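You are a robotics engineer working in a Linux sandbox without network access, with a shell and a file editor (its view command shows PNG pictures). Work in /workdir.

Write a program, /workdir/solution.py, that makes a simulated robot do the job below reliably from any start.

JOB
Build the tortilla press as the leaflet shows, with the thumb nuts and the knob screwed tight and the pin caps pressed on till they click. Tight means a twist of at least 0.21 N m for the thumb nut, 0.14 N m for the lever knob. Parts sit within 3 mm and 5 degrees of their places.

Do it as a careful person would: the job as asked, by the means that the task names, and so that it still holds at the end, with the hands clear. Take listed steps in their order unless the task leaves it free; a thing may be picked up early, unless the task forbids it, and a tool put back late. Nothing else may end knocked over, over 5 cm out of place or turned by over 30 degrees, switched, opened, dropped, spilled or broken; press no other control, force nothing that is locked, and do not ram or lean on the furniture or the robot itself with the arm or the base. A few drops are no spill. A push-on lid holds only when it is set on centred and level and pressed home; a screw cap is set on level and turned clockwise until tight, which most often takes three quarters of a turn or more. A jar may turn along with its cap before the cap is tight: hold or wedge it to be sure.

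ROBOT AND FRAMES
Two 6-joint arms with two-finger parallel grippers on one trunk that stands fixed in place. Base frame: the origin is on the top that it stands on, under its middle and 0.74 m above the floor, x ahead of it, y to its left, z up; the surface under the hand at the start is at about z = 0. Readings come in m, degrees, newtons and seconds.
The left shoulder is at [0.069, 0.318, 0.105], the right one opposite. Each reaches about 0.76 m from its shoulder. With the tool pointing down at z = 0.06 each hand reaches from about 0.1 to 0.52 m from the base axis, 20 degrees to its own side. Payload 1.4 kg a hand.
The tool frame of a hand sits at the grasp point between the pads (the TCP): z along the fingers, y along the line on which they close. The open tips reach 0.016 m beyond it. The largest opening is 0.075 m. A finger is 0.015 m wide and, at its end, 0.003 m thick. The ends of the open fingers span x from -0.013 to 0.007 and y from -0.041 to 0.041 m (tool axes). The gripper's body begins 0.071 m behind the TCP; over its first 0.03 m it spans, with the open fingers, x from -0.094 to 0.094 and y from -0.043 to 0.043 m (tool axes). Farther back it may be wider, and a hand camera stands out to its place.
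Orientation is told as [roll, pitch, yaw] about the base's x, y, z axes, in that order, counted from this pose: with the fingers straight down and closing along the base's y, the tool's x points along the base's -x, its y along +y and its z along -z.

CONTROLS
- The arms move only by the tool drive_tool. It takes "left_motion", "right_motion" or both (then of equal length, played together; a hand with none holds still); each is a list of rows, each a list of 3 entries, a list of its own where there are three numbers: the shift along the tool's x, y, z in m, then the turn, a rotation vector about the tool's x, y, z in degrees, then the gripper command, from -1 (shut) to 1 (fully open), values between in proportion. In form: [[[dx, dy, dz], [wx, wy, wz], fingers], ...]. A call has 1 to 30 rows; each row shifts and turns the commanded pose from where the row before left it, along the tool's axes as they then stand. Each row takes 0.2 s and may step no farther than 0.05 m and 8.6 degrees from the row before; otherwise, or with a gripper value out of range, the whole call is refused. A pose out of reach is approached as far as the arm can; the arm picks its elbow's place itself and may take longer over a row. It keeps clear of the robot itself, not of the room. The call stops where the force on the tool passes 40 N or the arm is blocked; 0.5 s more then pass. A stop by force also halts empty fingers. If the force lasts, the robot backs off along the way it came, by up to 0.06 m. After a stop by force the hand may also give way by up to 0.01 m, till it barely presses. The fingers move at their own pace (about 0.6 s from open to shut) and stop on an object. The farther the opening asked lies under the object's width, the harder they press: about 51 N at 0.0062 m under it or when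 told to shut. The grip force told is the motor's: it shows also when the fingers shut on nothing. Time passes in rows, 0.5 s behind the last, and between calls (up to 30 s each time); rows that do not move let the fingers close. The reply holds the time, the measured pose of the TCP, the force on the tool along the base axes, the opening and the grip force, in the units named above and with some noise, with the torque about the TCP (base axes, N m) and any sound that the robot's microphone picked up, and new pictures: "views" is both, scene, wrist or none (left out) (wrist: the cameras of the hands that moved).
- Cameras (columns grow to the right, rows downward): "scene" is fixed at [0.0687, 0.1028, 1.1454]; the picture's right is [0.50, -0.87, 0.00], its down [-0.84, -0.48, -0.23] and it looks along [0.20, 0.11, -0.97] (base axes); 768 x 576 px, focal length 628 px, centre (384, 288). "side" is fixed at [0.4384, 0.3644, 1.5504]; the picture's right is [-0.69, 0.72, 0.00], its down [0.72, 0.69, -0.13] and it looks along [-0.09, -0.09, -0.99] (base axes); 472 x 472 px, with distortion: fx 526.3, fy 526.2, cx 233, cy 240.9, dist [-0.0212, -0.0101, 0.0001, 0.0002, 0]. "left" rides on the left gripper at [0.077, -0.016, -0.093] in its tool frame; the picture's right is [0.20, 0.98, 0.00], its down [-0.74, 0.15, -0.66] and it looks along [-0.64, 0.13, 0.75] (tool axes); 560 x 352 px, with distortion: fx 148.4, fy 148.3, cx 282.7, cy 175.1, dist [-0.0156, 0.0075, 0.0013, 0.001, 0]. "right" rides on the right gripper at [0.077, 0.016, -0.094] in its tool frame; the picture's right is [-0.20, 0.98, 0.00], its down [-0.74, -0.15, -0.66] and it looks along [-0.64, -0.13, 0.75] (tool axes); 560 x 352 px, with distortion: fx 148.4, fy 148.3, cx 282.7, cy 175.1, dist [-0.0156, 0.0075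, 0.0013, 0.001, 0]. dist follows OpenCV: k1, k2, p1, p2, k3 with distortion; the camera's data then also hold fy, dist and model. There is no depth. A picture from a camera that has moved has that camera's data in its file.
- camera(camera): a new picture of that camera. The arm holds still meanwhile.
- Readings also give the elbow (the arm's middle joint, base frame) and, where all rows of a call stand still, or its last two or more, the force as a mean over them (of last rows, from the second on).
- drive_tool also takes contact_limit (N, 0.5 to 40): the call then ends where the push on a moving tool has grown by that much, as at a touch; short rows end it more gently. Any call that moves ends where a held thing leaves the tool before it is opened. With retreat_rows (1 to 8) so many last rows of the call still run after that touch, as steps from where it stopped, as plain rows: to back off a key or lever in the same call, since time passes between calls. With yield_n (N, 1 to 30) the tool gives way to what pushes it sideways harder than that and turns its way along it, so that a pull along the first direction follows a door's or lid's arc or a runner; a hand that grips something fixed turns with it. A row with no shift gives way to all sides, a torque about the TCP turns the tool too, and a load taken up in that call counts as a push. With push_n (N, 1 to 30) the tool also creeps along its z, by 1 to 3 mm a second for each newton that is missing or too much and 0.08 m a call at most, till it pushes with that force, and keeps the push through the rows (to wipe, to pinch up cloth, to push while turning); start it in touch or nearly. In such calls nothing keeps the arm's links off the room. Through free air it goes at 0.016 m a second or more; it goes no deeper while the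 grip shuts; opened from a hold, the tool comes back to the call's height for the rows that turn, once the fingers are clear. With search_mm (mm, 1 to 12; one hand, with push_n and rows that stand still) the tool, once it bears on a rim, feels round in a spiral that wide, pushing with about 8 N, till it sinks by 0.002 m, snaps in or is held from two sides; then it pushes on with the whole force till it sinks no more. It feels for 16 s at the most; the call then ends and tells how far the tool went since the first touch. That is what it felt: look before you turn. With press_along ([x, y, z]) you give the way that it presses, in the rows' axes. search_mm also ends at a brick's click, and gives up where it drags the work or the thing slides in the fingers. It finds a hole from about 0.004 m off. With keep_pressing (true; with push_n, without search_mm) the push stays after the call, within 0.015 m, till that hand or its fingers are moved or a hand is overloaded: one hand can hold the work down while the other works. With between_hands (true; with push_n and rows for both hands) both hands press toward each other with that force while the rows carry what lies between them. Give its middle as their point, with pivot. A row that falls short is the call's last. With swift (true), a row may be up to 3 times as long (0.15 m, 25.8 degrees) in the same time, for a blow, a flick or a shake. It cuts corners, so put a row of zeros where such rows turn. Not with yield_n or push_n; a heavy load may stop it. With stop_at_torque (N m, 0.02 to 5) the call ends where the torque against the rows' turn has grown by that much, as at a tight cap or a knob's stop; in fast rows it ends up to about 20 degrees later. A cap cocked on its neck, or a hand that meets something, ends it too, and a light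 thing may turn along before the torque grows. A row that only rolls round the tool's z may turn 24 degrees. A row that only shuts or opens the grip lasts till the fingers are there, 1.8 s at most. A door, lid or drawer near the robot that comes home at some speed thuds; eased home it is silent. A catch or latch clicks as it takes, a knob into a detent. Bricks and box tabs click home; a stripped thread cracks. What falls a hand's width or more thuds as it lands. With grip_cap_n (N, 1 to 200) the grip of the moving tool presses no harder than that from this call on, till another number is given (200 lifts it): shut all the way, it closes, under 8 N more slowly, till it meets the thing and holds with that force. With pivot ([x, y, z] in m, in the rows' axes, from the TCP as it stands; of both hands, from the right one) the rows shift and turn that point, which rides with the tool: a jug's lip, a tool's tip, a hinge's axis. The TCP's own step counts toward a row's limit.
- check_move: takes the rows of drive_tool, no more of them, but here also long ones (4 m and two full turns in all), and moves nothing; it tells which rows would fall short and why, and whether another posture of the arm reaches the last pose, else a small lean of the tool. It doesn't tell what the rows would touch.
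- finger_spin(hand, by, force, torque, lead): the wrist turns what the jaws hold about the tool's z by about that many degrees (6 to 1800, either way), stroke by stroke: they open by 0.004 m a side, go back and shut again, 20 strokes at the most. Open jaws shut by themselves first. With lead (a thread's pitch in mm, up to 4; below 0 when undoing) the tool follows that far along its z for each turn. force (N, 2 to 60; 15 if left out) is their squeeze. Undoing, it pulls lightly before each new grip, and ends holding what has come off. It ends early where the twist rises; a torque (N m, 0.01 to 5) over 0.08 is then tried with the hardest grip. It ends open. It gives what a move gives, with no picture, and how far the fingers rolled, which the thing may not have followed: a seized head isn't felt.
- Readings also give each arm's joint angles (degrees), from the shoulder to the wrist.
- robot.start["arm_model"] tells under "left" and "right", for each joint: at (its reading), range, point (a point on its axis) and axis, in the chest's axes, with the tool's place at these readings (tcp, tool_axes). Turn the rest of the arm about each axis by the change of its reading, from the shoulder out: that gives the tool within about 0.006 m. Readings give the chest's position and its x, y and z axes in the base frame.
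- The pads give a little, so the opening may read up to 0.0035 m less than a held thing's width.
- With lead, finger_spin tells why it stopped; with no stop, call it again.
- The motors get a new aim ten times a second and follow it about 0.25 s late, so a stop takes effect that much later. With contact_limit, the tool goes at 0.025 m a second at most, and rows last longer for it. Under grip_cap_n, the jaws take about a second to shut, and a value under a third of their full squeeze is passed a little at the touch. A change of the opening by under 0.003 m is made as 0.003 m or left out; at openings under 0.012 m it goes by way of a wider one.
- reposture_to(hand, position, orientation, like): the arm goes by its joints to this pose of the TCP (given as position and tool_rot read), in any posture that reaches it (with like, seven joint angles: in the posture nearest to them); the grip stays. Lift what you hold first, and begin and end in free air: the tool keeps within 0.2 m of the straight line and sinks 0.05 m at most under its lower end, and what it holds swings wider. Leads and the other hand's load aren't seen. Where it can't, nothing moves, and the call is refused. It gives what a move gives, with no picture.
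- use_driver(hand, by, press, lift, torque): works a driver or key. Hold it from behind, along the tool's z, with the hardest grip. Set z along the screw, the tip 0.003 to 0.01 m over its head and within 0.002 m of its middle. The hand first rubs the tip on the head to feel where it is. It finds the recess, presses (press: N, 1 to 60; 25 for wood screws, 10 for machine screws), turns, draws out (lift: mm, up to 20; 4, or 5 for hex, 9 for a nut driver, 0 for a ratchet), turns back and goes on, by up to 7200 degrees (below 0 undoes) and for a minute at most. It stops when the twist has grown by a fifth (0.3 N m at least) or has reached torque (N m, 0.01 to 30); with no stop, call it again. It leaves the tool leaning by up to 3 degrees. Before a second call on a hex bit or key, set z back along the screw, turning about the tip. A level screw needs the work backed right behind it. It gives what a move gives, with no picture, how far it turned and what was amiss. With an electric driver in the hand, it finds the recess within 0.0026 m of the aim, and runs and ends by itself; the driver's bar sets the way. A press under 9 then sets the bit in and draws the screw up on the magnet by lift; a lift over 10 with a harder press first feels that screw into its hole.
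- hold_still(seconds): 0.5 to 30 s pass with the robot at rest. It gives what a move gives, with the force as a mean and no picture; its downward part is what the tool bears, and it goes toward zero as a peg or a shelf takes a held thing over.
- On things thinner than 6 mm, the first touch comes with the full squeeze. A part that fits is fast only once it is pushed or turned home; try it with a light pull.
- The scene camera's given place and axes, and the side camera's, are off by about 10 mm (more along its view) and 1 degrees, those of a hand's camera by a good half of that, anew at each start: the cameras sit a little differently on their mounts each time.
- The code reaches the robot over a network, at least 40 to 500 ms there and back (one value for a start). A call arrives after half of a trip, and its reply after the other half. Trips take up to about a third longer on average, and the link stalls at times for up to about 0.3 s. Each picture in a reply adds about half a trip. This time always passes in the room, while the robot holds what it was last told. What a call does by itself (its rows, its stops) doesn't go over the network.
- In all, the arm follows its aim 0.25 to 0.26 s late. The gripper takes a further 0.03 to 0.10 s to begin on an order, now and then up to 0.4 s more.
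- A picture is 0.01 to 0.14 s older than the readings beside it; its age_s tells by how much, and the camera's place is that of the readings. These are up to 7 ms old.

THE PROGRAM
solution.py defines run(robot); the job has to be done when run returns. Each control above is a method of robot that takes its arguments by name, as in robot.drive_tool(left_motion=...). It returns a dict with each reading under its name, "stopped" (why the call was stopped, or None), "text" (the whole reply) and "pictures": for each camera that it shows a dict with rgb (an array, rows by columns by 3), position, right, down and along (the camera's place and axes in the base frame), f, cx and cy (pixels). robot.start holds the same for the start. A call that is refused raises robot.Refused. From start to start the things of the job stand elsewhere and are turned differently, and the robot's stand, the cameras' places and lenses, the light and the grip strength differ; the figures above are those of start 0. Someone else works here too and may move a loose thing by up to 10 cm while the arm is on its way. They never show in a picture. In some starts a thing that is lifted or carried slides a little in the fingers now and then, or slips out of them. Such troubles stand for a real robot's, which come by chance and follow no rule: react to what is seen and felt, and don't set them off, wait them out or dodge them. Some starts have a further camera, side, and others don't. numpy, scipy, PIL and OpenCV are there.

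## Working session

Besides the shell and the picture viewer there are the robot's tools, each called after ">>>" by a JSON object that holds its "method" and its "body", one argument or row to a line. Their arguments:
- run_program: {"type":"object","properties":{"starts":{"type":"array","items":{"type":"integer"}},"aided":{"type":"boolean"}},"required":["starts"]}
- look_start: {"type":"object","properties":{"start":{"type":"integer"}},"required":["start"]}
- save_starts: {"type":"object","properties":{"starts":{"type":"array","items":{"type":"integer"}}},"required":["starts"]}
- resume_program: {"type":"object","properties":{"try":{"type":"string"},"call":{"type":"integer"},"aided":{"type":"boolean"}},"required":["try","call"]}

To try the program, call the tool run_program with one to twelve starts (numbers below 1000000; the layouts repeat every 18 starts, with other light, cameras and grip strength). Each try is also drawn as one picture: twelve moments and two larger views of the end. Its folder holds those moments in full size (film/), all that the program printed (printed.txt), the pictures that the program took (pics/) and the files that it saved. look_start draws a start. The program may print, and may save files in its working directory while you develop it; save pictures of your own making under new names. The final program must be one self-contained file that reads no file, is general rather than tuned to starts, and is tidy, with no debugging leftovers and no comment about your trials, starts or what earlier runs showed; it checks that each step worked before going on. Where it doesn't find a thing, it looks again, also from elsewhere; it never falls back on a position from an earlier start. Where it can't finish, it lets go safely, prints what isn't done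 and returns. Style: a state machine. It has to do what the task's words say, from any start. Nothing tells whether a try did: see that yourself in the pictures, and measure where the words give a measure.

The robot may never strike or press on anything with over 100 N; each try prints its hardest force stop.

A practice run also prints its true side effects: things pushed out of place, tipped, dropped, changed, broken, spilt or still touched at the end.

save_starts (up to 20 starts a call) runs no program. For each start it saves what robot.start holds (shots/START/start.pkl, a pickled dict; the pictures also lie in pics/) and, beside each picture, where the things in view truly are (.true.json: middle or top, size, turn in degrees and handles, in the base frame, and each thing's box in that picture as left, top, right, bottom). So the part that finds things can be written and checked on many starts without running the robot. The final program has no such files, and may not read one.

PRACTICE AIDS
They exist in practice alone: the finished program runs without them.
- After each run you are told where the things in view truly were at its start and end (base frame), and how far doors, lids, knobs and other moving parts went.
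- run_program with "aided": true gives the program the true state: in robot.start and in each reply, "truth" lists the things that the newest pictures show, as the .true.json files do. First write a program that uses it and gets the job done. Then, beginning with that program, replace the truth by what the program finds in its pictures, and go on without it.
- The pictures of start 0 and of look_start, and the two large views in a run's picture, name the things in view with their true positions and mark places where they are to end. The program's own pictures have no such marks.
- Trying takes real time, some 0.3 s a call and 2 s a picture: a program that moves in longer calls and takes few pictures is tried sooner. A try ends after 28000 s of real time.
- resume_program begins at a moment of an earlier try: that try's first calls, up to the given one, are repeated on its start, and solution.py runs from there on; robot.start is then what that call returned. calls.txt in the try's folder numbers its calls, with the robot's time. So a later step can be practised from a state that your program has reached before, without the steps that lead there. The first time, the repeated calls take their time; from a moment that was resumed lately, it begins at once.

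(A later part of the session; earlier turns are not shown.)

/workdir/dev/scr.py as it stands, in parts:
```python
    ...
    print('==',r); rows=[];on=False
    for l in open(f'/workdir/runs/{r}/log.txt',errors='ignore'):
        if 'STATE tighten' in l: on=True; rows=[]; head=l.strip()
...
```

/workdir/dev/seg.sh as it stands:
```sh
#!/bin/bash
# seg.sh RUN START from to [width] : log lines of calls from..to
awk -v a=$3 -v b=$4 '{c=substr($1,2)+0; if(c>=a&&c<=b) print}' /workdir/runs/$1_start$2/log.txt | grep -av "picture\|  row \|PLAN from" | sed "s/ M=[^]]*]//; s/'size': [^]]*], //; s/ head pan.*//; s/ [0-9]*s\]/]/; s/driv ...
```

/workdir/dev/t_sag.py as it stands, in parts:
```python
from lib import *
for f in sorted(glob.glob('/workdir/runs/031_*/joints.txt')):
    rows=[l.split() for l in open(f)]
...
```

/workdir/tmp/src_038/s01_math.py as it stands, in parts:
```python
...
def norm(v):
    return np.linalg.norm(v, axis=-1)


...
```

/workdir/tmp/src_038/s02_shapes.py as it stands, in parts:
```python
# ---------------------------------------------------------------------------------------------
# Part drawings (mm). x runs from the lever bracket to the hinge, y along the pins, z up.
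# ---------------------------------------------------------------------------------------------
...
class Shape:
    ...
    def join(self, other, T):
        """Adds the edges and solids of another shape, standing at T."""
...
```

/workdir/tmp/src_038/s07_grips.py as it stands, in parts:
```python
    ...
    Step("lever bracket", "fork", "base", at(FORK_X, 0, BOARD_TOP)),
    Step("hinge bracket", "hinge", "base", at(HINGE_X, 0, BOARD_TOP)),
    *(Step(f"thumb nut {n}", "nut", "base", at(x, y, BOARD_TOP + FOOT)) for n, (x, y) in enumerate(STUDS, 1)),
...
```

```bash
cd /workdir; cat > dev/ins.py <<'E'
# ins.py RUNglob : every work_in with its posture, steps and lateral error
import sys,re,glob,numpy as np
R=[]
for d in sorted(sum((glob.glob(f'/workdir/runs/{g}') for g in sys.argv[1:]),[])):
    J=[l.split() for l in open(d+'/joints.txt')]; j=0; step='';W=[];q=None
    for l in open(d+'/log.txt',errors='ignore'):
        n=len(re.findall(r' [lr] n=\d+ p=',l))
        if n: q=J[j]; j+=n
        if 'STATE' in l: step=l.split('STATE')[1].strip()
        if '] WORK' in l:
            v=[float(x) for x in l.split('WORK')[1].replace('[',' ').replace(']',' ').split()]; W.append(v)
            if len(W)==1: q0=q
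        if '] SHORT' in l and W:
            W=np.array(W); ax=[1,3] if 'pin' in step or 'cap' in step else [1,2]; lat=np.hypot(*W[:,ax].T)
            R.append((d[-2:],l.split()[0][1:],step,q0[0][0],float(q0[6]),float(q0[5]),len(W)-1,lat[min(1,len(W)-1)],lat.max(),float(l.split()[-1]))); W=[]
        elif 'SHORT' in l or 'STATE' in l: W=[]
for k in('lever bracket','hinge bracket','nut','plate','pin','cap','pad','fit lever','knob'):
    S=[r for r in R if (r[2]==k or (k!='fit lever' and k in r[2]))]
    print(k,' '.join(f"{r[4]:.0f}:{r[6]}/{r[7]:.1f}"+('!'+r[0]+'@'+r[1] if r[9]>3.5 else '') for r in sorted(S,key=lambda r:r[4])))
E
python dev/ins.py '039_*' '038_start49' '038_start50'; for f in runs/039_*/log.txt runs/038_start{49,50}/log.txt; do awk -v f=${f:5:11} '/STATE/{s=$4" "$5" "$6} /MOVED/{print f,$1,s,$0}' $f; done | sed 's/ sd \[.*//; s/\] *see/ see/; s/  */ /g' | python -c "
import sys,re,numpy as np
for l in sys.stdin:
    d=np.array([float(x) for x in l.split(' d [')[1].replace(']','').split()])
    if np.linalg.norm(d[:3])>2 or np.abs(d[3:]).max()>3: print(re.sub(r' \[\d+ \d+s',' ',l.strip())[4:130])"
```

```text
lever bracket -33:2/0.5 -14:2/0.4 -1:2/1.0 -0:2/0.2 1:2/0.8 4:2/0.9 8:2/0.2 21:2/0.5 23:2/0.5 30:2/0.7 34:2/0.8
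hinge bracket -59:2/0.5 -53:2/0.8 -49:2/0.4 -44:4/1.5 -38:3/0.7 -28:2/1.4 -25:2/0.7 -25:10/1.8 -22:2/0.8 -22:2/0.8 -12:2/0.6
nut -59:1/0.8 -53:1/0.4 -53:1/0.5 -52:1/0.4 -48:1/0.4 -47:1/1.0 -39:2/1.8 -39:1/0.8 -37:1/1.4 -35:3/1.5 -33:1/1.2 -32:2/0.7 -31:1/0.8 -31:1/0.8 -28:1/0.5 -28:1/0.8 -27:1/1.2 -26:1/0.9 -25:1/0.9 -25:1/0.2 -24:23/1.2!62@415 -24:12/1.0 -23:1/0.3 -22:1/0.4 -20:8/1.7 -20:1/0.6 -16:4/2.1 -15:1/0.9 -14:1/0.6 -12:1/0.9 -12:1/0.5 -11:1/0.7 -10:1/1.0 -9:1/0.4 -8:1/0.4 -7:1/0.6 9:13/1.1 16:1/0.8 25:1/0.6 28:1/0.2 31:1/0.2 31:6/2.2 34:1/0.7 35:1/0.4 37:9/0.6
plate -61:12/10.3!70@577 -60:10/8.0!70@517 -50:3/0.7 -49:8/1.3!64@525 -42:4/0.5 -27:5/2.7 -23:4/1.0 -15:6/0.9 -14:6/0.6 -12:4/0.3 -1:4/1.1 0:6/2.5 10:4/0.9
pin -19:22/2.1!70@711 -15:6/1.0 -15:7/1.0 -9:7/1.7 -7:6/0.6 -1:6/0.9 -1:6/1.1 -0:6/1.1 0:12/0.4 2:7/0.9 14:6/1.0 16:6/0.1 29:6/0.5 36:6/0.8 41:6/0.3 44:6/0.6 48:6/0.6 49:11/1.8 50:7/1.1 57:6/0.6 58:7/0.8
cap -46:3/1.3 -43:3/2.5 -41:3/2.4 -37:3/1.2 -31:3/2.3 -29:3/4.9 -25:2/0.6 -24:3/2.2 -20:3/1.7 -20:3/1.9 -18:3/0.8 -18:6/1.7 -10:1/0.6 -10:1/0.3 -9:3/0.3 -7:0/0.9 -4:3/0.9 -2:1/0.7 -2:1/0.2 6:3/1.0 10:3/0.1 11:1/0.3 13:1/0.5 16:6/3.4 20:3/0.2 20:3/0.7 32:3/0.3 42:3/0.8
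pad -48:2/0.5 -29:2/0.6 -17:10/1.4 -14:2/0.9 -13:2/1.1 -4:2/0.6 3:2/1.1 7:4/0.8 7:2/0.4
fit lever -55:20/1.2!65@648 -47:8/0.5!65@674 -46:13/1.4!65@710 -31:3/0.9 -27:18/0.6!63@753 -23:3/0.9 -18:4/0.2 -17:5/0.5 -8:3/0.9 3:3/0.5 4:4/1.7 11:7/2.5 47:3/0.8
knob -39:2/0.9 -38:1/0.7 -33:1/0.8 -33:1/0.2 -30:1/1.1 -26:1/0.8 -24:9/2.8 -18:1/0.9 -11:1/0.8 -7:1/0.4 -7:1/1.4 -5:1/0.2 -3:1/1.0 -3:1/1.2 -2:1/0.4 9:0/0.4 12:1/0.5
start59 [73 set_down hinge bracket  see hinge MOVED 0.19/379 0.43/378 0.44/368 d [-3.9 0.4 -1.8 0.7 7.6 -0.4]
start59 [656 fit hinge pin  see base MOVED 0.37/1794 0.47/1718 0.48/1719 d [-0.8 1.9 0.5 0. 0. 0.8]
start59 [697 fit hinge cap  see base MOVED 0.42/1510 0.47/1518 0.47/1516 d [ 0.7 2.1 -1.3 0.1 -0.2 0.6]
start62 [47 recover lever bracket  see fork MOVED 0.22/403 0.52/398 0.52/395 d [-2.9 0.1 -3.9 0.1 2.4 -0. ]
start62 [363 choose thumb nut  see cap MOVED 0.11/64 0.18/68 0.55/55 d [ 4.3 18.2 0. -0. -0. -18.6]
start62 [367 fetch thumb nut  see nut MOVED 0.20/43 0.52/45 0.51/46 d [ 2.4 3.2 -0.1 -0. 0. -0. ]
start62 [419 fit thumb nut  see nut MOVED 0.29/71 0.39/81 0.38/81 d [ 0.3 -1.5 -3.4 -0. 0.2 -0. ]
start63 [16 survey lever bracket  see cap MOVED 0.08/19 0.14/19 0.46/26 d [ 5.5 5.8 0. -0. 0. 9.1]
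start63 [22 survey lever bracket  see cap MOVED 0.18/34 0.22/33 0.49/37 d [ -3. -0.7 -0. -0. -0. -80.6]
start63 [57 fit lever bracket  see fork MOVED 0.24/542 0.57/511 0.58/509 d [ 6.8 -0.9 -2.2 -0.6 -5.7 -0. ]
start63 [636 fetch wear pad  see pad MOVED 0.08/164 0.12/163 0.21/161 d [-11.9 2.4 0. -0. -0. -0.3]
start63 [640 fetch wear pad  see pad MOVED 0.45/212 0.45/211 0.77/242 d [12.1 0. -0.5 0. 0. -0. ]
start63 [643 fetch wear pad  see pad MOVED 0.31/190 0.31/192 0.46/176 d [-12.8 -1. 0.8 0. -0.1 -0.5]
start63 [646 fetch wear pad  see pad MOVED 0.24/214 0.26/223 0.54/273 d [20.1 1.3 -3.5 -0.1 0.3 0.8]
start63 [649 fetch wear pad  see pad MOVED 0.17/222 0.18/219 0.31/184 d [-15.2 0.1 0. -0.1 -0. -0.1]
start63 [661 choose wear pad  see cap MOVED 0.40/64 0.56/64 0.57/64 d [-2.8 1.5 -0. -0. 0. -0.7]
start63 [757 fit lever  see lever MOVED 0.40/443 0.46/425 0.45/434 d [-8. -0.1 -1.2 -0.1 2.1 -0.1]
start63 [762 fit lever  see lever MOVED 0.44/415 0.45/416 0.56/346 d [-22.9 -0.6 -0.9 -0.3 0.2 -0.2]
start63 [832 fit lever cap  see base MOVED 0.52/1759 0.53/1750 0.53/1751 d [ 2.3 3.1 -0.4 -0. 0.1 -0.1]
start63 [878 fetch knob  see knob MOVED 0.14/90 0.61/87 0.62/82 d [ 2.9 -5.9 0.4 -0. -0. -0. ]
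start63 [881 fetch knob  see knob MOVED 0.11/90 0.57/89 0.58/90 d [ 5. -4.7 0.7 -0. -0. 0. ]
start63 [886 fetch knob  see knob MOVED 0.02/111 0.68/113 0.68/112 d [-7.1 9.9 -0.3 0. 0. 0. ]
start64 [80 fit hinge bracket  see hinge MOVED 0.26/605 0.50/613 0.50/613 d [ 0.5 0. -3.3 0.1 -1. 0. ]
start64 [526 fit plate  see plate MOVED 0.10/385 0.47/318 0.48/321 d [-1.7 -1.4 -5.6 -0.1 1.7 -0.4]
start64 [861 fetch knob  see knob MOVED 0.47/90 0.56/91 0.57/86 d [ 3. -1.1 0.1 0. -0. -0. ]
start64 [868 fetch knob  see knob MOVED 0.19/80 0.39/80 0.48/73 d [ 6. 0.1 2.5 0.1 0.4 -0. ]
start65 [12 survey lever bracket  see cap MOVED 0.22/69 0.39/78 0.52/68 d [ -0.8 1.2 -0. -0. 0. -99.3]
start66 [18 survey lever bracket  see cap MOVED 0.28/108 0.28/108 0.48/96 d [ 0.4 -0.8 0. 0. -0. -85.4]
start66 [23 survey lever bracket  see cap MOVED 0.25/60 0.25/57 0.50/53 d [ 4.1 0.7 -0. 0. 0. -79.2]
start66 [105 fit hinge bracket  see base MOVED 0.45/1132 0.47/1156 0.54/1141 d [-2.5 1.6 -2.2 0.3 0.6 0.2]
start66 [537 fit hinge pin  see pin MOVED 0.30/226 0.38/215 0.36/223 d [ 0.4 -4.9 4.4 -2.6 -0. -0. ]
start66 [541 fit hinge pin  see pin MOVED 0.23/214 0.29/210 0.30/209 d [-0.4 2. -4.3 5.2 0. -0.2]
start66 [557 fit hinge pin  see pin MOVED 0.19/32 0.28/36 0.29/29 d [-0.4 -1.2 -2.6 3.1 0.1 -0.1]
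start66 [561 fit hinge pin  see pin MOVED 0.34/219 0.50/220 0.51/220 d [-1.8 1.7 2.5 -5.9 0. -0.2]
start69 [381 fetch thumb nut  see nut MOVED 0.36/80 0.58/78 0.58/78 d [ 1.8 -0.9 -0. 0. -0. 0. ]
start69 [393 fit thumb nut  see base MOVED 0.55/675 0.58/666 0.57/671 d [1.5 1.3 0.6 0.1 0. 0.3]
start69 [872 review knob  see base MOVED 0.46/620 0.48/621 0.48/625 d [ 2.9 0.5 0.3 0.2 -0.1 0.4]
start70 [22 survey lever bracket  see cap MOVED 0.21/58 0.22/58 0.43/46 d [ 0.1 -0.4 -0. -0. -0. 94.5]
start70 [518 fit plate  see plate MOVED 0.05/296 0.48/354 0.48/355 d [ 6.2 0.2 0. -0.2 -9.1 0.1]
start70 [556 fit plate  see plate MOVED 0.40/674 0.42/681 0.42/680 d [ 3. -0.1 1.1 -0.2 -0.5 0.1]
start70 [557 fit plate  see plate MOVED 0.48/604 0.50/599 0.50/601 d [-2.8 0.1 -1. 0.1 0.5 -0.1]
start70 [561 fit plate  see plate MOVED 0.37/694 0.40/692 0.40/691 d [ 2.2 -1.3 1. -0.2 -0.5 -0.1]
start70 [562 fit plate  see plate MOVED 0.48/607 0.50/601 0.50/601 d [-2.7 0.3 -1. 0.2 0.5 -0. ]
start70 [578 fit plate  see plate MOVED 0.14/553 0.41/556 0.41/556 d [ 5.7 -0.1 -0.1 -0.1 -9. 0. ]
start70 [672 fit hinge pin  see pin MOVED 0.25/171 0.31/168 0.32/166 d [ 0.8 0.4 6.2 -10.2 -0.1 0.8]
start70 [676 fit hinge pin  see pin MOVED 0.23/124 0.30/114 0.33/108 d [-0.3 1.6 -5.3 5.4 -0.1 -0. ]
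start70 [681 fit hinge pin  see pin MOVED 0.23/143 0.26/151 0.29/126 d [-0.4 -0.5 -4.1 3.2 -0. -0.1]
start70 [686 fit hinge pin  see pin MOVED 0.29/163 0.30/162 0.35/167 d [ -0.3 -0.6 12.9 -13.6 0.3 -0.7]
start70 [716 fit hinge pin  see pin MOVED 0.13/64 0.26/59 0.32/49 d [ 0.2 0.7 -6.1 7.1 0.2 0.5]
start70 [788 fit hinge cap  see cap MOVED 0.35/67 0.42/57 0.45/71 d [ 0.7 1.5 5.7 -0.1 0.2 -0.6]
start70 [1031 choose hinge cap  see cap MOVED 0.09/27 0.09/26 0.31/37 d [ 3. 2.3 0. -0. 0. 41.3]
start70 [1036 choose hinge cap  see cap MOVED 0.09/44 0.27/59 0.28/51 d [-2.6 3.4 -0.2 0. 0. -5.9]
start71 [57 fit lever bracket  see fork MOVED 0.41/432 0.45/428 0.45/421 d [ 0.1 0. -2.1 0. -0.1 -0. ]
start71 [84 fit hinge bracket  see hinge MOVED 0.15/407 0.37/399 0.37/398 d [ 0.4 0. -4.7 0.1 -1.4 -0. ]
start71 [459 fetch hinge pin  see pin MOVED 0.35/116 0.42/103 0.43/104 d [ 0.8 -0.4 -0. 0. 0. 3.3]
start71 [614 fit lever  see lever MOVED 0.16/253 0.52/268 0.52/267 d [ 0.8 -0.3 -1.8 -0.1 3.4 0.1]
start49 [14 survey lever bracket  see cap MOVED 0.23/132 0.23/127 0.61/94 d [ -2.2 -0.3 0.1 -0. 0. -82.6]
start49 [24 survey lever bracket  see cap MOVED 0.24/110 0.24/106 0.58/75 d [ 2. -0.1 -0. 0. -0. -89.1]
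start49 [89 fit hinge bracket  see hinge MOVED 0.44/433 0.48/481 0.43/442 d [ 1.2 -0.1 0.3 0. -4.9 0. ]
start49 [505 fit hinge cap  see base MOVED 0.44/1131 0.47/1138 0.47/1138 d [-0.6 2.3 -0. 0. 0.1 0.2]
start49 [585 fit lever  see lever MOVED 0.31/190 0.34/188 0.42/211 d [-7.7 0.4 13. -0.5 5.3 -0.8]
start49 [589 fit lever  see lever MOVED 0.15/205 0.35/212 0.37/211 d [ 3.8 0.8 -8.5 0.5 3.5 0.4]
start50 [14 survey lever bracket  see cap MOVED 0.17/94 0.24/93 0.53/98 d [ 0.3 -1.2 -0. 0. 0. -84.9]
start50 [85 fit hinge bracket  see hinge MOVED 0.18/381 0.44/377 0.44/368 d [ 0.3 0. -6.3 0. -1.3 -0. ]
start50 [89 fit hinge bracket  see hinge MOVED 0.29/375 0.43/372 0.44/368 d [ 0.7 -0. -2.9 -0. -0.9 -0.1]
```

```bash
cd /workdir; cat > dev/tr.py <<'E'
# tr.py RUN_startS from to name... : truth of named things (world mm, yaw, tilt) at each view, when it changes
import pickle,glob,sys,numpy as np
d,a,b=sys.argv[1],int(sys.argv[2]),int(sys.argv[3]); seen=[]
for f in sorted(glob.glob(f'/workdir/runs/{d}/view*.pkl')):
    c=int(f[-8:-4])
    if c<a or c>b: continue
    v=pickle.load(open(f,'rb')); o=[]
    for t in v['truth'] or []:
        if any(n in t['name'] for n in sys.argv[4:]):
            s=f"{t['name'].split()[-1]}{tuple(int(round(x*1000)) for x in t['centre'])}y{t['yaw']:.0f}t{t.get('tilt')}".replace(' ','')
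            if s not in seen: o.append(s); seen.append(s)
    if o: print(c,v['camera'],*o)
E
bash dev/seg.sh 039 62 40 48 190 | sed 's/ sd \[.*//; s/dq=[^]]*] //' | grep -av "see [^f]"; grep -a -A8 "PLAN from" runs/039_start62/log.txt | head -9 | cut -c1-120; echo;  bash dev/seg.sh 039 62 346 372 170 | sed 's/ sd \[.*//; s/dq=[^]]*] //' | grep -av "see [^n]\|see nut OK"; python dev/tr.py 039_start62 340 600 nut
```

```text
[40] l n=4 p=[89.77 117.03 81.11] lag=[-0.74 1.46 0.97] F=[0.6, -0.8, 0.3] w=51.0/0.1 
[41] l n=14 p=[90.24 116.21 76.43] lag=[0.04 0.68 -0.64] F=[0.0, -0.4, -0.2] w=51.0/0.0 
[42] l n=2 p=[90.62 115.89 76.45] lag=[0.51 -0.16 -0.13] F=[-0.4, 0.4, -0.3] w=37.4/59.0 {grip_cap_n: 200} 
[43] l n=6 p=[90.71 116.96 107.53] lag=[0.16 1.29 -3.95] F=[-0.8, -0.1, -11.6] w=37.4/59.0 
[44] see fork OK 0.53/401 0.52/400 0.52/401 d [0.1 -0. 0.3 -0.2 0. -0.2]
[44] STATE fit lever bracket
[45] l n=14 p=[95.25 117.11 114.49] lag=[-132.06 -130.74 -8.31] F=[0.1, -0.6, -2.5] w=37.4/59.3 stopped in row 5 (left hand): the force on the tool p
[45] TROUBLE the left arm did not get through: stopped in row 5 (left hand): the force on the tool passed its limit at 40 N (the readings are from after the stop); the commanded pose is now 
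[45] STATE recover lever bracket
[46] l n=2 p=[95.09 117.53 114.48] lag=[-3.05 -1.1 4.03] F=[0.3, -0.8, -3.8] w=37.4/59.2 
[47] see fork MOVED 0.22/403 0.52/398 0.52/395 d [-2.9 0.1 -3.9 0.1 2.4 -0. ]
[48] SCAN found [] missing [] 1.1s
[48] STATE set_down lever bracket
[45 116s] PLAN from [-64.3 -18.6  33.8  77.4  -1.  -79. ] now [-64.  -18.5  32.   78.8   0.1 -78.8]
[45 116s]   row 1 [-64.8 -19.3  32.6  78.3  -1.9 -79.4] [ 88. 125. 118.]
[45 116s]   row 2 [-64.6 -19.9  29.2  80.9  -2.1 -79.2] [ 90. 123. 135.]
[45 116s]   row 3 [-64.3 -20.5  25.7  83.5  -2.3 -79.1] [ 91. 122. 151.]
[45 116s]   row 4 [-64.1 -21.1  22.3  86.1  -2.5 -78.9] [ 91. 121. 168.]
[45 116s]   row 5 [-56.1 -19.7  20.7  86.2  -2.3 -69. ] [117. 130. 170.]
[45 116s]   row 6 [-51.5 -18.6  21.4  85.5  -2.1 -63.2] [131. 138. 164.]
[45 116s]   row 7 [-46.9 -17.6  22.   84.8  -1.9 -57.5] [144. 148. 158.]
[45 116s]   row 8 [-42.3 -16.5  22.7  84.1  -1.7 -51.7] [157. 159. 152.]

[346] reposture_to l n=0 p=[471.46 316.4 82.84] lag=[0.43 0.36 -3.74] F=[-0.2, 0.2, -0.4] w=33.1/0.1 
[347] l n=19 p=[452.7 41.5 59.61] lag=[-0.3 2.38 3.35] F=[7.3, -4.1, 1.9] w=41.2/0.1 
[349] l n=14 p=[452.64 38.43 45.38] lag=[-0.63 0.68 -3.6 ] F=[1.8, -1.4, 1.1] w=41.2/0.1 
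[350] l n=14 p=[453.38 36.35 52.31] lag=[0.17 -1.32 3.2 ] F=[7.9, -4.5, 2.7] w=41.2/0.2 
[352] l n=4 p=[455.48 34.9 27.34] lag=[-0.29 0.71 2.88] F=[-8.8, 4.1, -2.3] w=41.2/0.1 
[353] l n=14 p=[458.07 37.15 22.14] lag=[0.96 1.63 0.79] F=[7.4, -4.9, 0.9] w=41.2/0.0 
[354] l n=14 p=[457.06 36.78 20.02] lag=[-1.04 -0.27 -1.31] F=[-1.2, 0.2, 0.3] w=41.2/0.0 
[355] l n=14 p=[458.55 35.76 22.74] lag=[1.46 0.23 1.29] F=[3.9, -2.9, 0.8] w=41.2/0.0 
[356] l n=2 p=[458.42 35.88 21.86] lag=[-0.51 -0.85 -0.64] F=[3.4, -2.4, -0.2] w=25.2/58.3 {grip_cap_n: 200} 
[357] l n=6 p=[454.47 38.05 52.39] lag=[0.7 -0.64 -4.1 ] F=[-0.4, 0.4, 0.3] w=0.0/32.0 stopped in row 6 (left hand): the held thing lef
[357] FORGET nut [454.99 37.67 38.27]
[357] TROUBLE the nut slipped out of the fingers
[357] STATE recover thumb nut 4
[358] l n=4 p=[454.27 37.99 53.17] lag=[-0.5 -0.5 0.7] F=[-0.8, 0.0, -0.6] w=8.1/0.0 
[359] l n=6 p=[449.1 41.01 86.69] lag=[-0.11 0.53 -1.08] F=[-1.5, 1.2, 0.0] w=8.1/0.0 
[359] STATE choose thumb nut 4
[360] SCAN found [] missing [nut] 0.9s
[361] reposture_to l n=0 p=[449.15 41. 86.59] lag=[0.77 1.49 -0.92] F=[-0.8, 0.8, -0.7] w=8.1/0.1 
[362] l n=4 p=[431.81 48.24 109.54] lag=[1.42 0.97 -1.75] F=[5.2, -3.1, 1.5] w=75.0/0.0 
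[363] SCAN found [(nut, [463.0, 73.0])] missing [] 0.8s
[364] l n=3 p=[436.72 80.7 77.7 ] lag=[-0.89 -0.16 -3.16] F=[-3.4, 1.2, 0.0] w=75.0/0.2 
[365] SCAN found [] missing [] 0.7s
[365] MOVE left 0.11 [463.07 73.55 7.77] way [0. 0. 1.] grip [-0. 2. 21. 105. 137. -8.] 2.9s
[365] STATE fetch thumb nut 4
[366] l n=9 p=[462.69 77.15 57.01] lag=[-0.31 0.21 1.29] F=[-2.9, 1.7, -1.3] w=41.0/0.0 
[367] see nut MOVED 0.20/43 0.52/45 0.51/46 d [2.4 3.2 -0.1 -0. 0. -0. ]
[368] l n=14 p=[464.85 76.56 48.57] lag=[0.54 -0.29 -0.71] F=[0.5, -0.3, 0.3] w=41.0/0.1 
[369] l n=14 p=[463.57 77.48 47.56] lag=[-0.76 0.61 -1.71] F=[3.8, -1.8, 1.0] w=41.0/0.1 
[371] l n=4 p=[465.1 77.93 28.01] lag=[-0.12 -0.31 3.65] F=[1.0, -0.2, 0.9] w=41.0/0.0 
[372] l n=14 p=[464.44 77.58 21.84] lag=[-0.81 -0.72 0.55] F=[2.0, -1.0, 0.2] w=41.0/0.1 
342 left nut(230,313,37)y-178t0 nut(466,323,37)y117t0 nut(455,41,8)y-146t0 nut(230,199,37)y166t0
360 scene nut(464,80,8)y102t180
377 left nut(463,80,40)y102t180
379 left nut(467,182,52)y161t179
383 left nut(471,187,57)y162t179
387 left nut(470,187,55)y161t180
391 left nut(469,186,57)y162t180
416 left nut(472,187,49)y161t180
419 right nut(469,187,52)y161t180
423 right nut(467,186,58)y161t180
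427 right nut(466,186,58)y161t179
431 right nut(467,189,58)y161t179
437 right nut(466,186,47)y161t179
441 right nut(465,187,38)y161t180
456 scene nut(466,187,38)y137t180
```

```bash
cd /workdir; grep -n "STAND\|FOOT_ZONE" -A4 src/s02_shapes.py | head -50; bash dev/seg.sh 039 65 618 680 150 | sed 's/ sd \[.*//; s/dq=[^]]*] //' | grep -av "see base\| n=10\| n=14" | head -90; python dev/tr.py 039_start65 615 720 "press lever" "lever bracket" pad
```

```text
261:STAND = draw_stand().done()
262-# The room round an arm's foot, in its mount, that the robot keeps its hands out of.
263:FOOT_ZONE = Shape(20).prism(oblong(-45, 39, -101, 101), -97, -42).lathe([(59, -42), (59, 25)], (5, 0)).done()
264-
265-# The lines of the two fingers that a hand's camera sees, with y counted outward from the pad.
266-FINGER_LINES = {
267-    "carrier": ([(5.8, 2.8, 15.8), (6.35, 7.35, -12.3), (5.85, 23.3, -49), (5.1, 24.2, -68)],
[621] see lever OK 0.46/228 0.46/229 0.46/228 d [-0. 0. -0. -0. -0. 0.]
[625] see lever OK 0.44/228 0.45/227 0.45/223 d [-0.1 -0. 0. -0. -0.1 -0. ]
[628] WORK 32.8 [-0.87 2.78 32.64 0.43 0.1 0.19]
[629] WORK 23.2 [-0.32 1.17 22.93 0.61 -0.13 -0.15]
[630] WORK 23.4 [0.18 1.87 22.65 1.63 -0.39 0.02]
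[631] WORK 26.5 [0.97 0.74 26.34 0.11 0.09 -0.26]
[632] WORK 23.7 [1.65 0.72 22.59 1.37 -0.59 -0.31]
[633] WORK 24.2 [-0.48 -1.06 23.98 -0.15 0.11 -0.04]
[634] WORK 23.5 [0.85 0.6 22.42 1.02 -0.56 -0.13]
[635] WORK 25.8 [1.52 -0.08 25.84 -0.07 0. -0.15]
[636] WORK 24.1 [2.09 0.74 22.51 1.09 -0.87 -0.29]
[637] WORK 27.4 [-0.84 1.3 27.38 -0.06 0. -0.03]
[638] WORK 22.4 [0.3 0.99 21.91 0.79 -0.24 0.01]
[639] WORK 31.1 [1.95 -0.06 31.02 0.55 -0.04 -0.36]
[640] WORK 21.8 [0.43 1.05 21.4 0.36 -0.23 -0.15]
[641] WORK 23.4 [0.97 1.45 21.97 1.19 -0.78 -0.15]
[642] WORK 26.0 [-1.65 2.37 25.96 0.11 -0.01 0.12]
[643] WORK 22.3 [0.31 1.53 21.31 1.02 -0.55 0.06]
[644] WORK 31.3 [2.73 0.06 30.62 0.53 -0.34 -0.35]
[645] WORK 20.8 [0.11 0.59 20.61 0.11 -0.13 -0.29]
[646] WORK 21.7 [1.01 2.26 20.44 1.28 -0.69 -0.19]
[647] WORK 26.4 [-0.56 1.97 26.27 0.12 0.09 -0.08]
[648] WORK 21.0 [0.18 1.19 20.36 0.52 -0.33 -0.13]
[648] SHORT 21.0
[649] see lever MOVED 0.41/228 0.47/231 0.47/231 d [-0. 0. -0.6 -0. 1.9 0. ]
[650] r n=4 p=[347.02 156.22 146.64] lag=[2.13 0.74 3.88] F=[-1.4, -4.6, -3.4] w=27.6/56.9 
[650] WATCH left False [-241.26 353.15 298.77] 0.4s
[651] see lever OK 0.46/231 0.45/231 0.46/231 d [0.1 0. -0.1 -0.1 -0. -0. ]
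[655] see lever OK 0.45/231 0.46/233 0.47/235 d [-0.4 -0. 0.2 0. 0. -0. ]
[659] see lever OK 0.48/231 0.48/234 0.48/234 d [-0. -0. -0. -0. 0. 0.]
[663] see lever OK 0.49/231 0.49/231 0.49/219 d [0. 0. -0. -0. 0. -0.]
[666] WORK 28.1 [0.46 -2.1 27.81 -0.28 -0.13 -0.18]
[667] WORK 18.3 [0.33 0.35 18.2 -0.01 0.06 0.08]
[668] WORK 11.0 [-0.06 0.42 10.76 0.17 0.14 0.1 ]
[669] WORK 11.1 [0.34 1.04 10.31 1.16 -0.42 0.22]
[670] WORK 9.1 [-1.06 1.79 8.55 0.86 0.3 0.4 ]
[671] WORK 8.9 [-2.82 2.6 7.07 1.17 0.98 0.52]
[672] WORK 8.8 [-3.23 2.67 5.49 1.57 1.75 0.51]
[673] WORK 6.5 [-5.24 0.92 0.34 1.79 3.21 0. ]
[674] WORK 6.6 [-4.98 1.04 0.82 2.04 3. 0.1 ]
[674] SHORT 6.6
[675] see lever OK 0.47/232 0.48/235 0.49/254 d [-0.2 0. -0.2 -0.1 -0.2 -0.1]
[675] SITS insert False 7.8 [-2.37 -0.15 2.45 2.06 2.59 -0.29]
[676] r n=15 p=[343.79 155.29 146.69] lag=[0.36 -0.55 4.56] F=[-4.0, -9.6, -5.0] w=27.6/56.8 
[677] l n=23 p=[266.91 271.48 88.78] lag=[1.18 0.47 0.09] F=[2.6, 4.6, 0.9] w=74.9/0.0 
[677] WATCH left True [-162.02 226.15 63.03] 0.5s
[678] see lever OK 0.61/129 0.65/127 0.65/127 d [0.1 -0.5 -0.2 0. 0.5 -0. ]
[679] see lever OK 0.41/231 0.41/231 0.42/226 d [-0. 0. 0. -0. -0. -0.]
615 right bracket(246,156,72)y-90t0 pad(356,155,85)y180t0 lever(358,156,143)y-91t1
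617 right lever(356,156,138)y-90t1
621 right lever(356,156,142)y-91t0
625 right lever(356,157,135)y-90t0
649 right lever(357,152,130)y-90t2
651 right lever(360,156,144)y-91t1
655 right lever(354,157,136)y-90t1
659 right lever(356,155,140)y-90t1
663 right lever(357,155,140)y-90t1
675 right lever(355,155,113)y-91t4
678 left lever(356,156,144)y-90t2
683 left lever(356,157,137)y-90t0
688 left lever(356,155,134)y-90t0
693 left lever(355,157,138)y-90t1
711 left lever(358,154,115)y-91t4
715 right lever(357,156,141)y-90t2
716 scene lever(356,156,141)y-90t2
720 right lever(232,-16,39)y69t1
```

```bash
cd /workdir; ls; wc -l src/*
```

```text
__pycache__
dev
pics
runs
shots
solution.py
src
start0
tmp
   136 src/s01_math.py
   298 src/s02_shapes.py
   231 src/s03_vision.py
   129 src/s04_belief.py
   214 src/s05_arm.py
   176 src/s06_space.py
   135 src/s07_grips.py
   255 src/s08_rig.py
   413 src/s09_search.py
   206 src/s10_plan.py
   179 src/s11_skills.py
   415 src/s12_job.py
  2787 total
```

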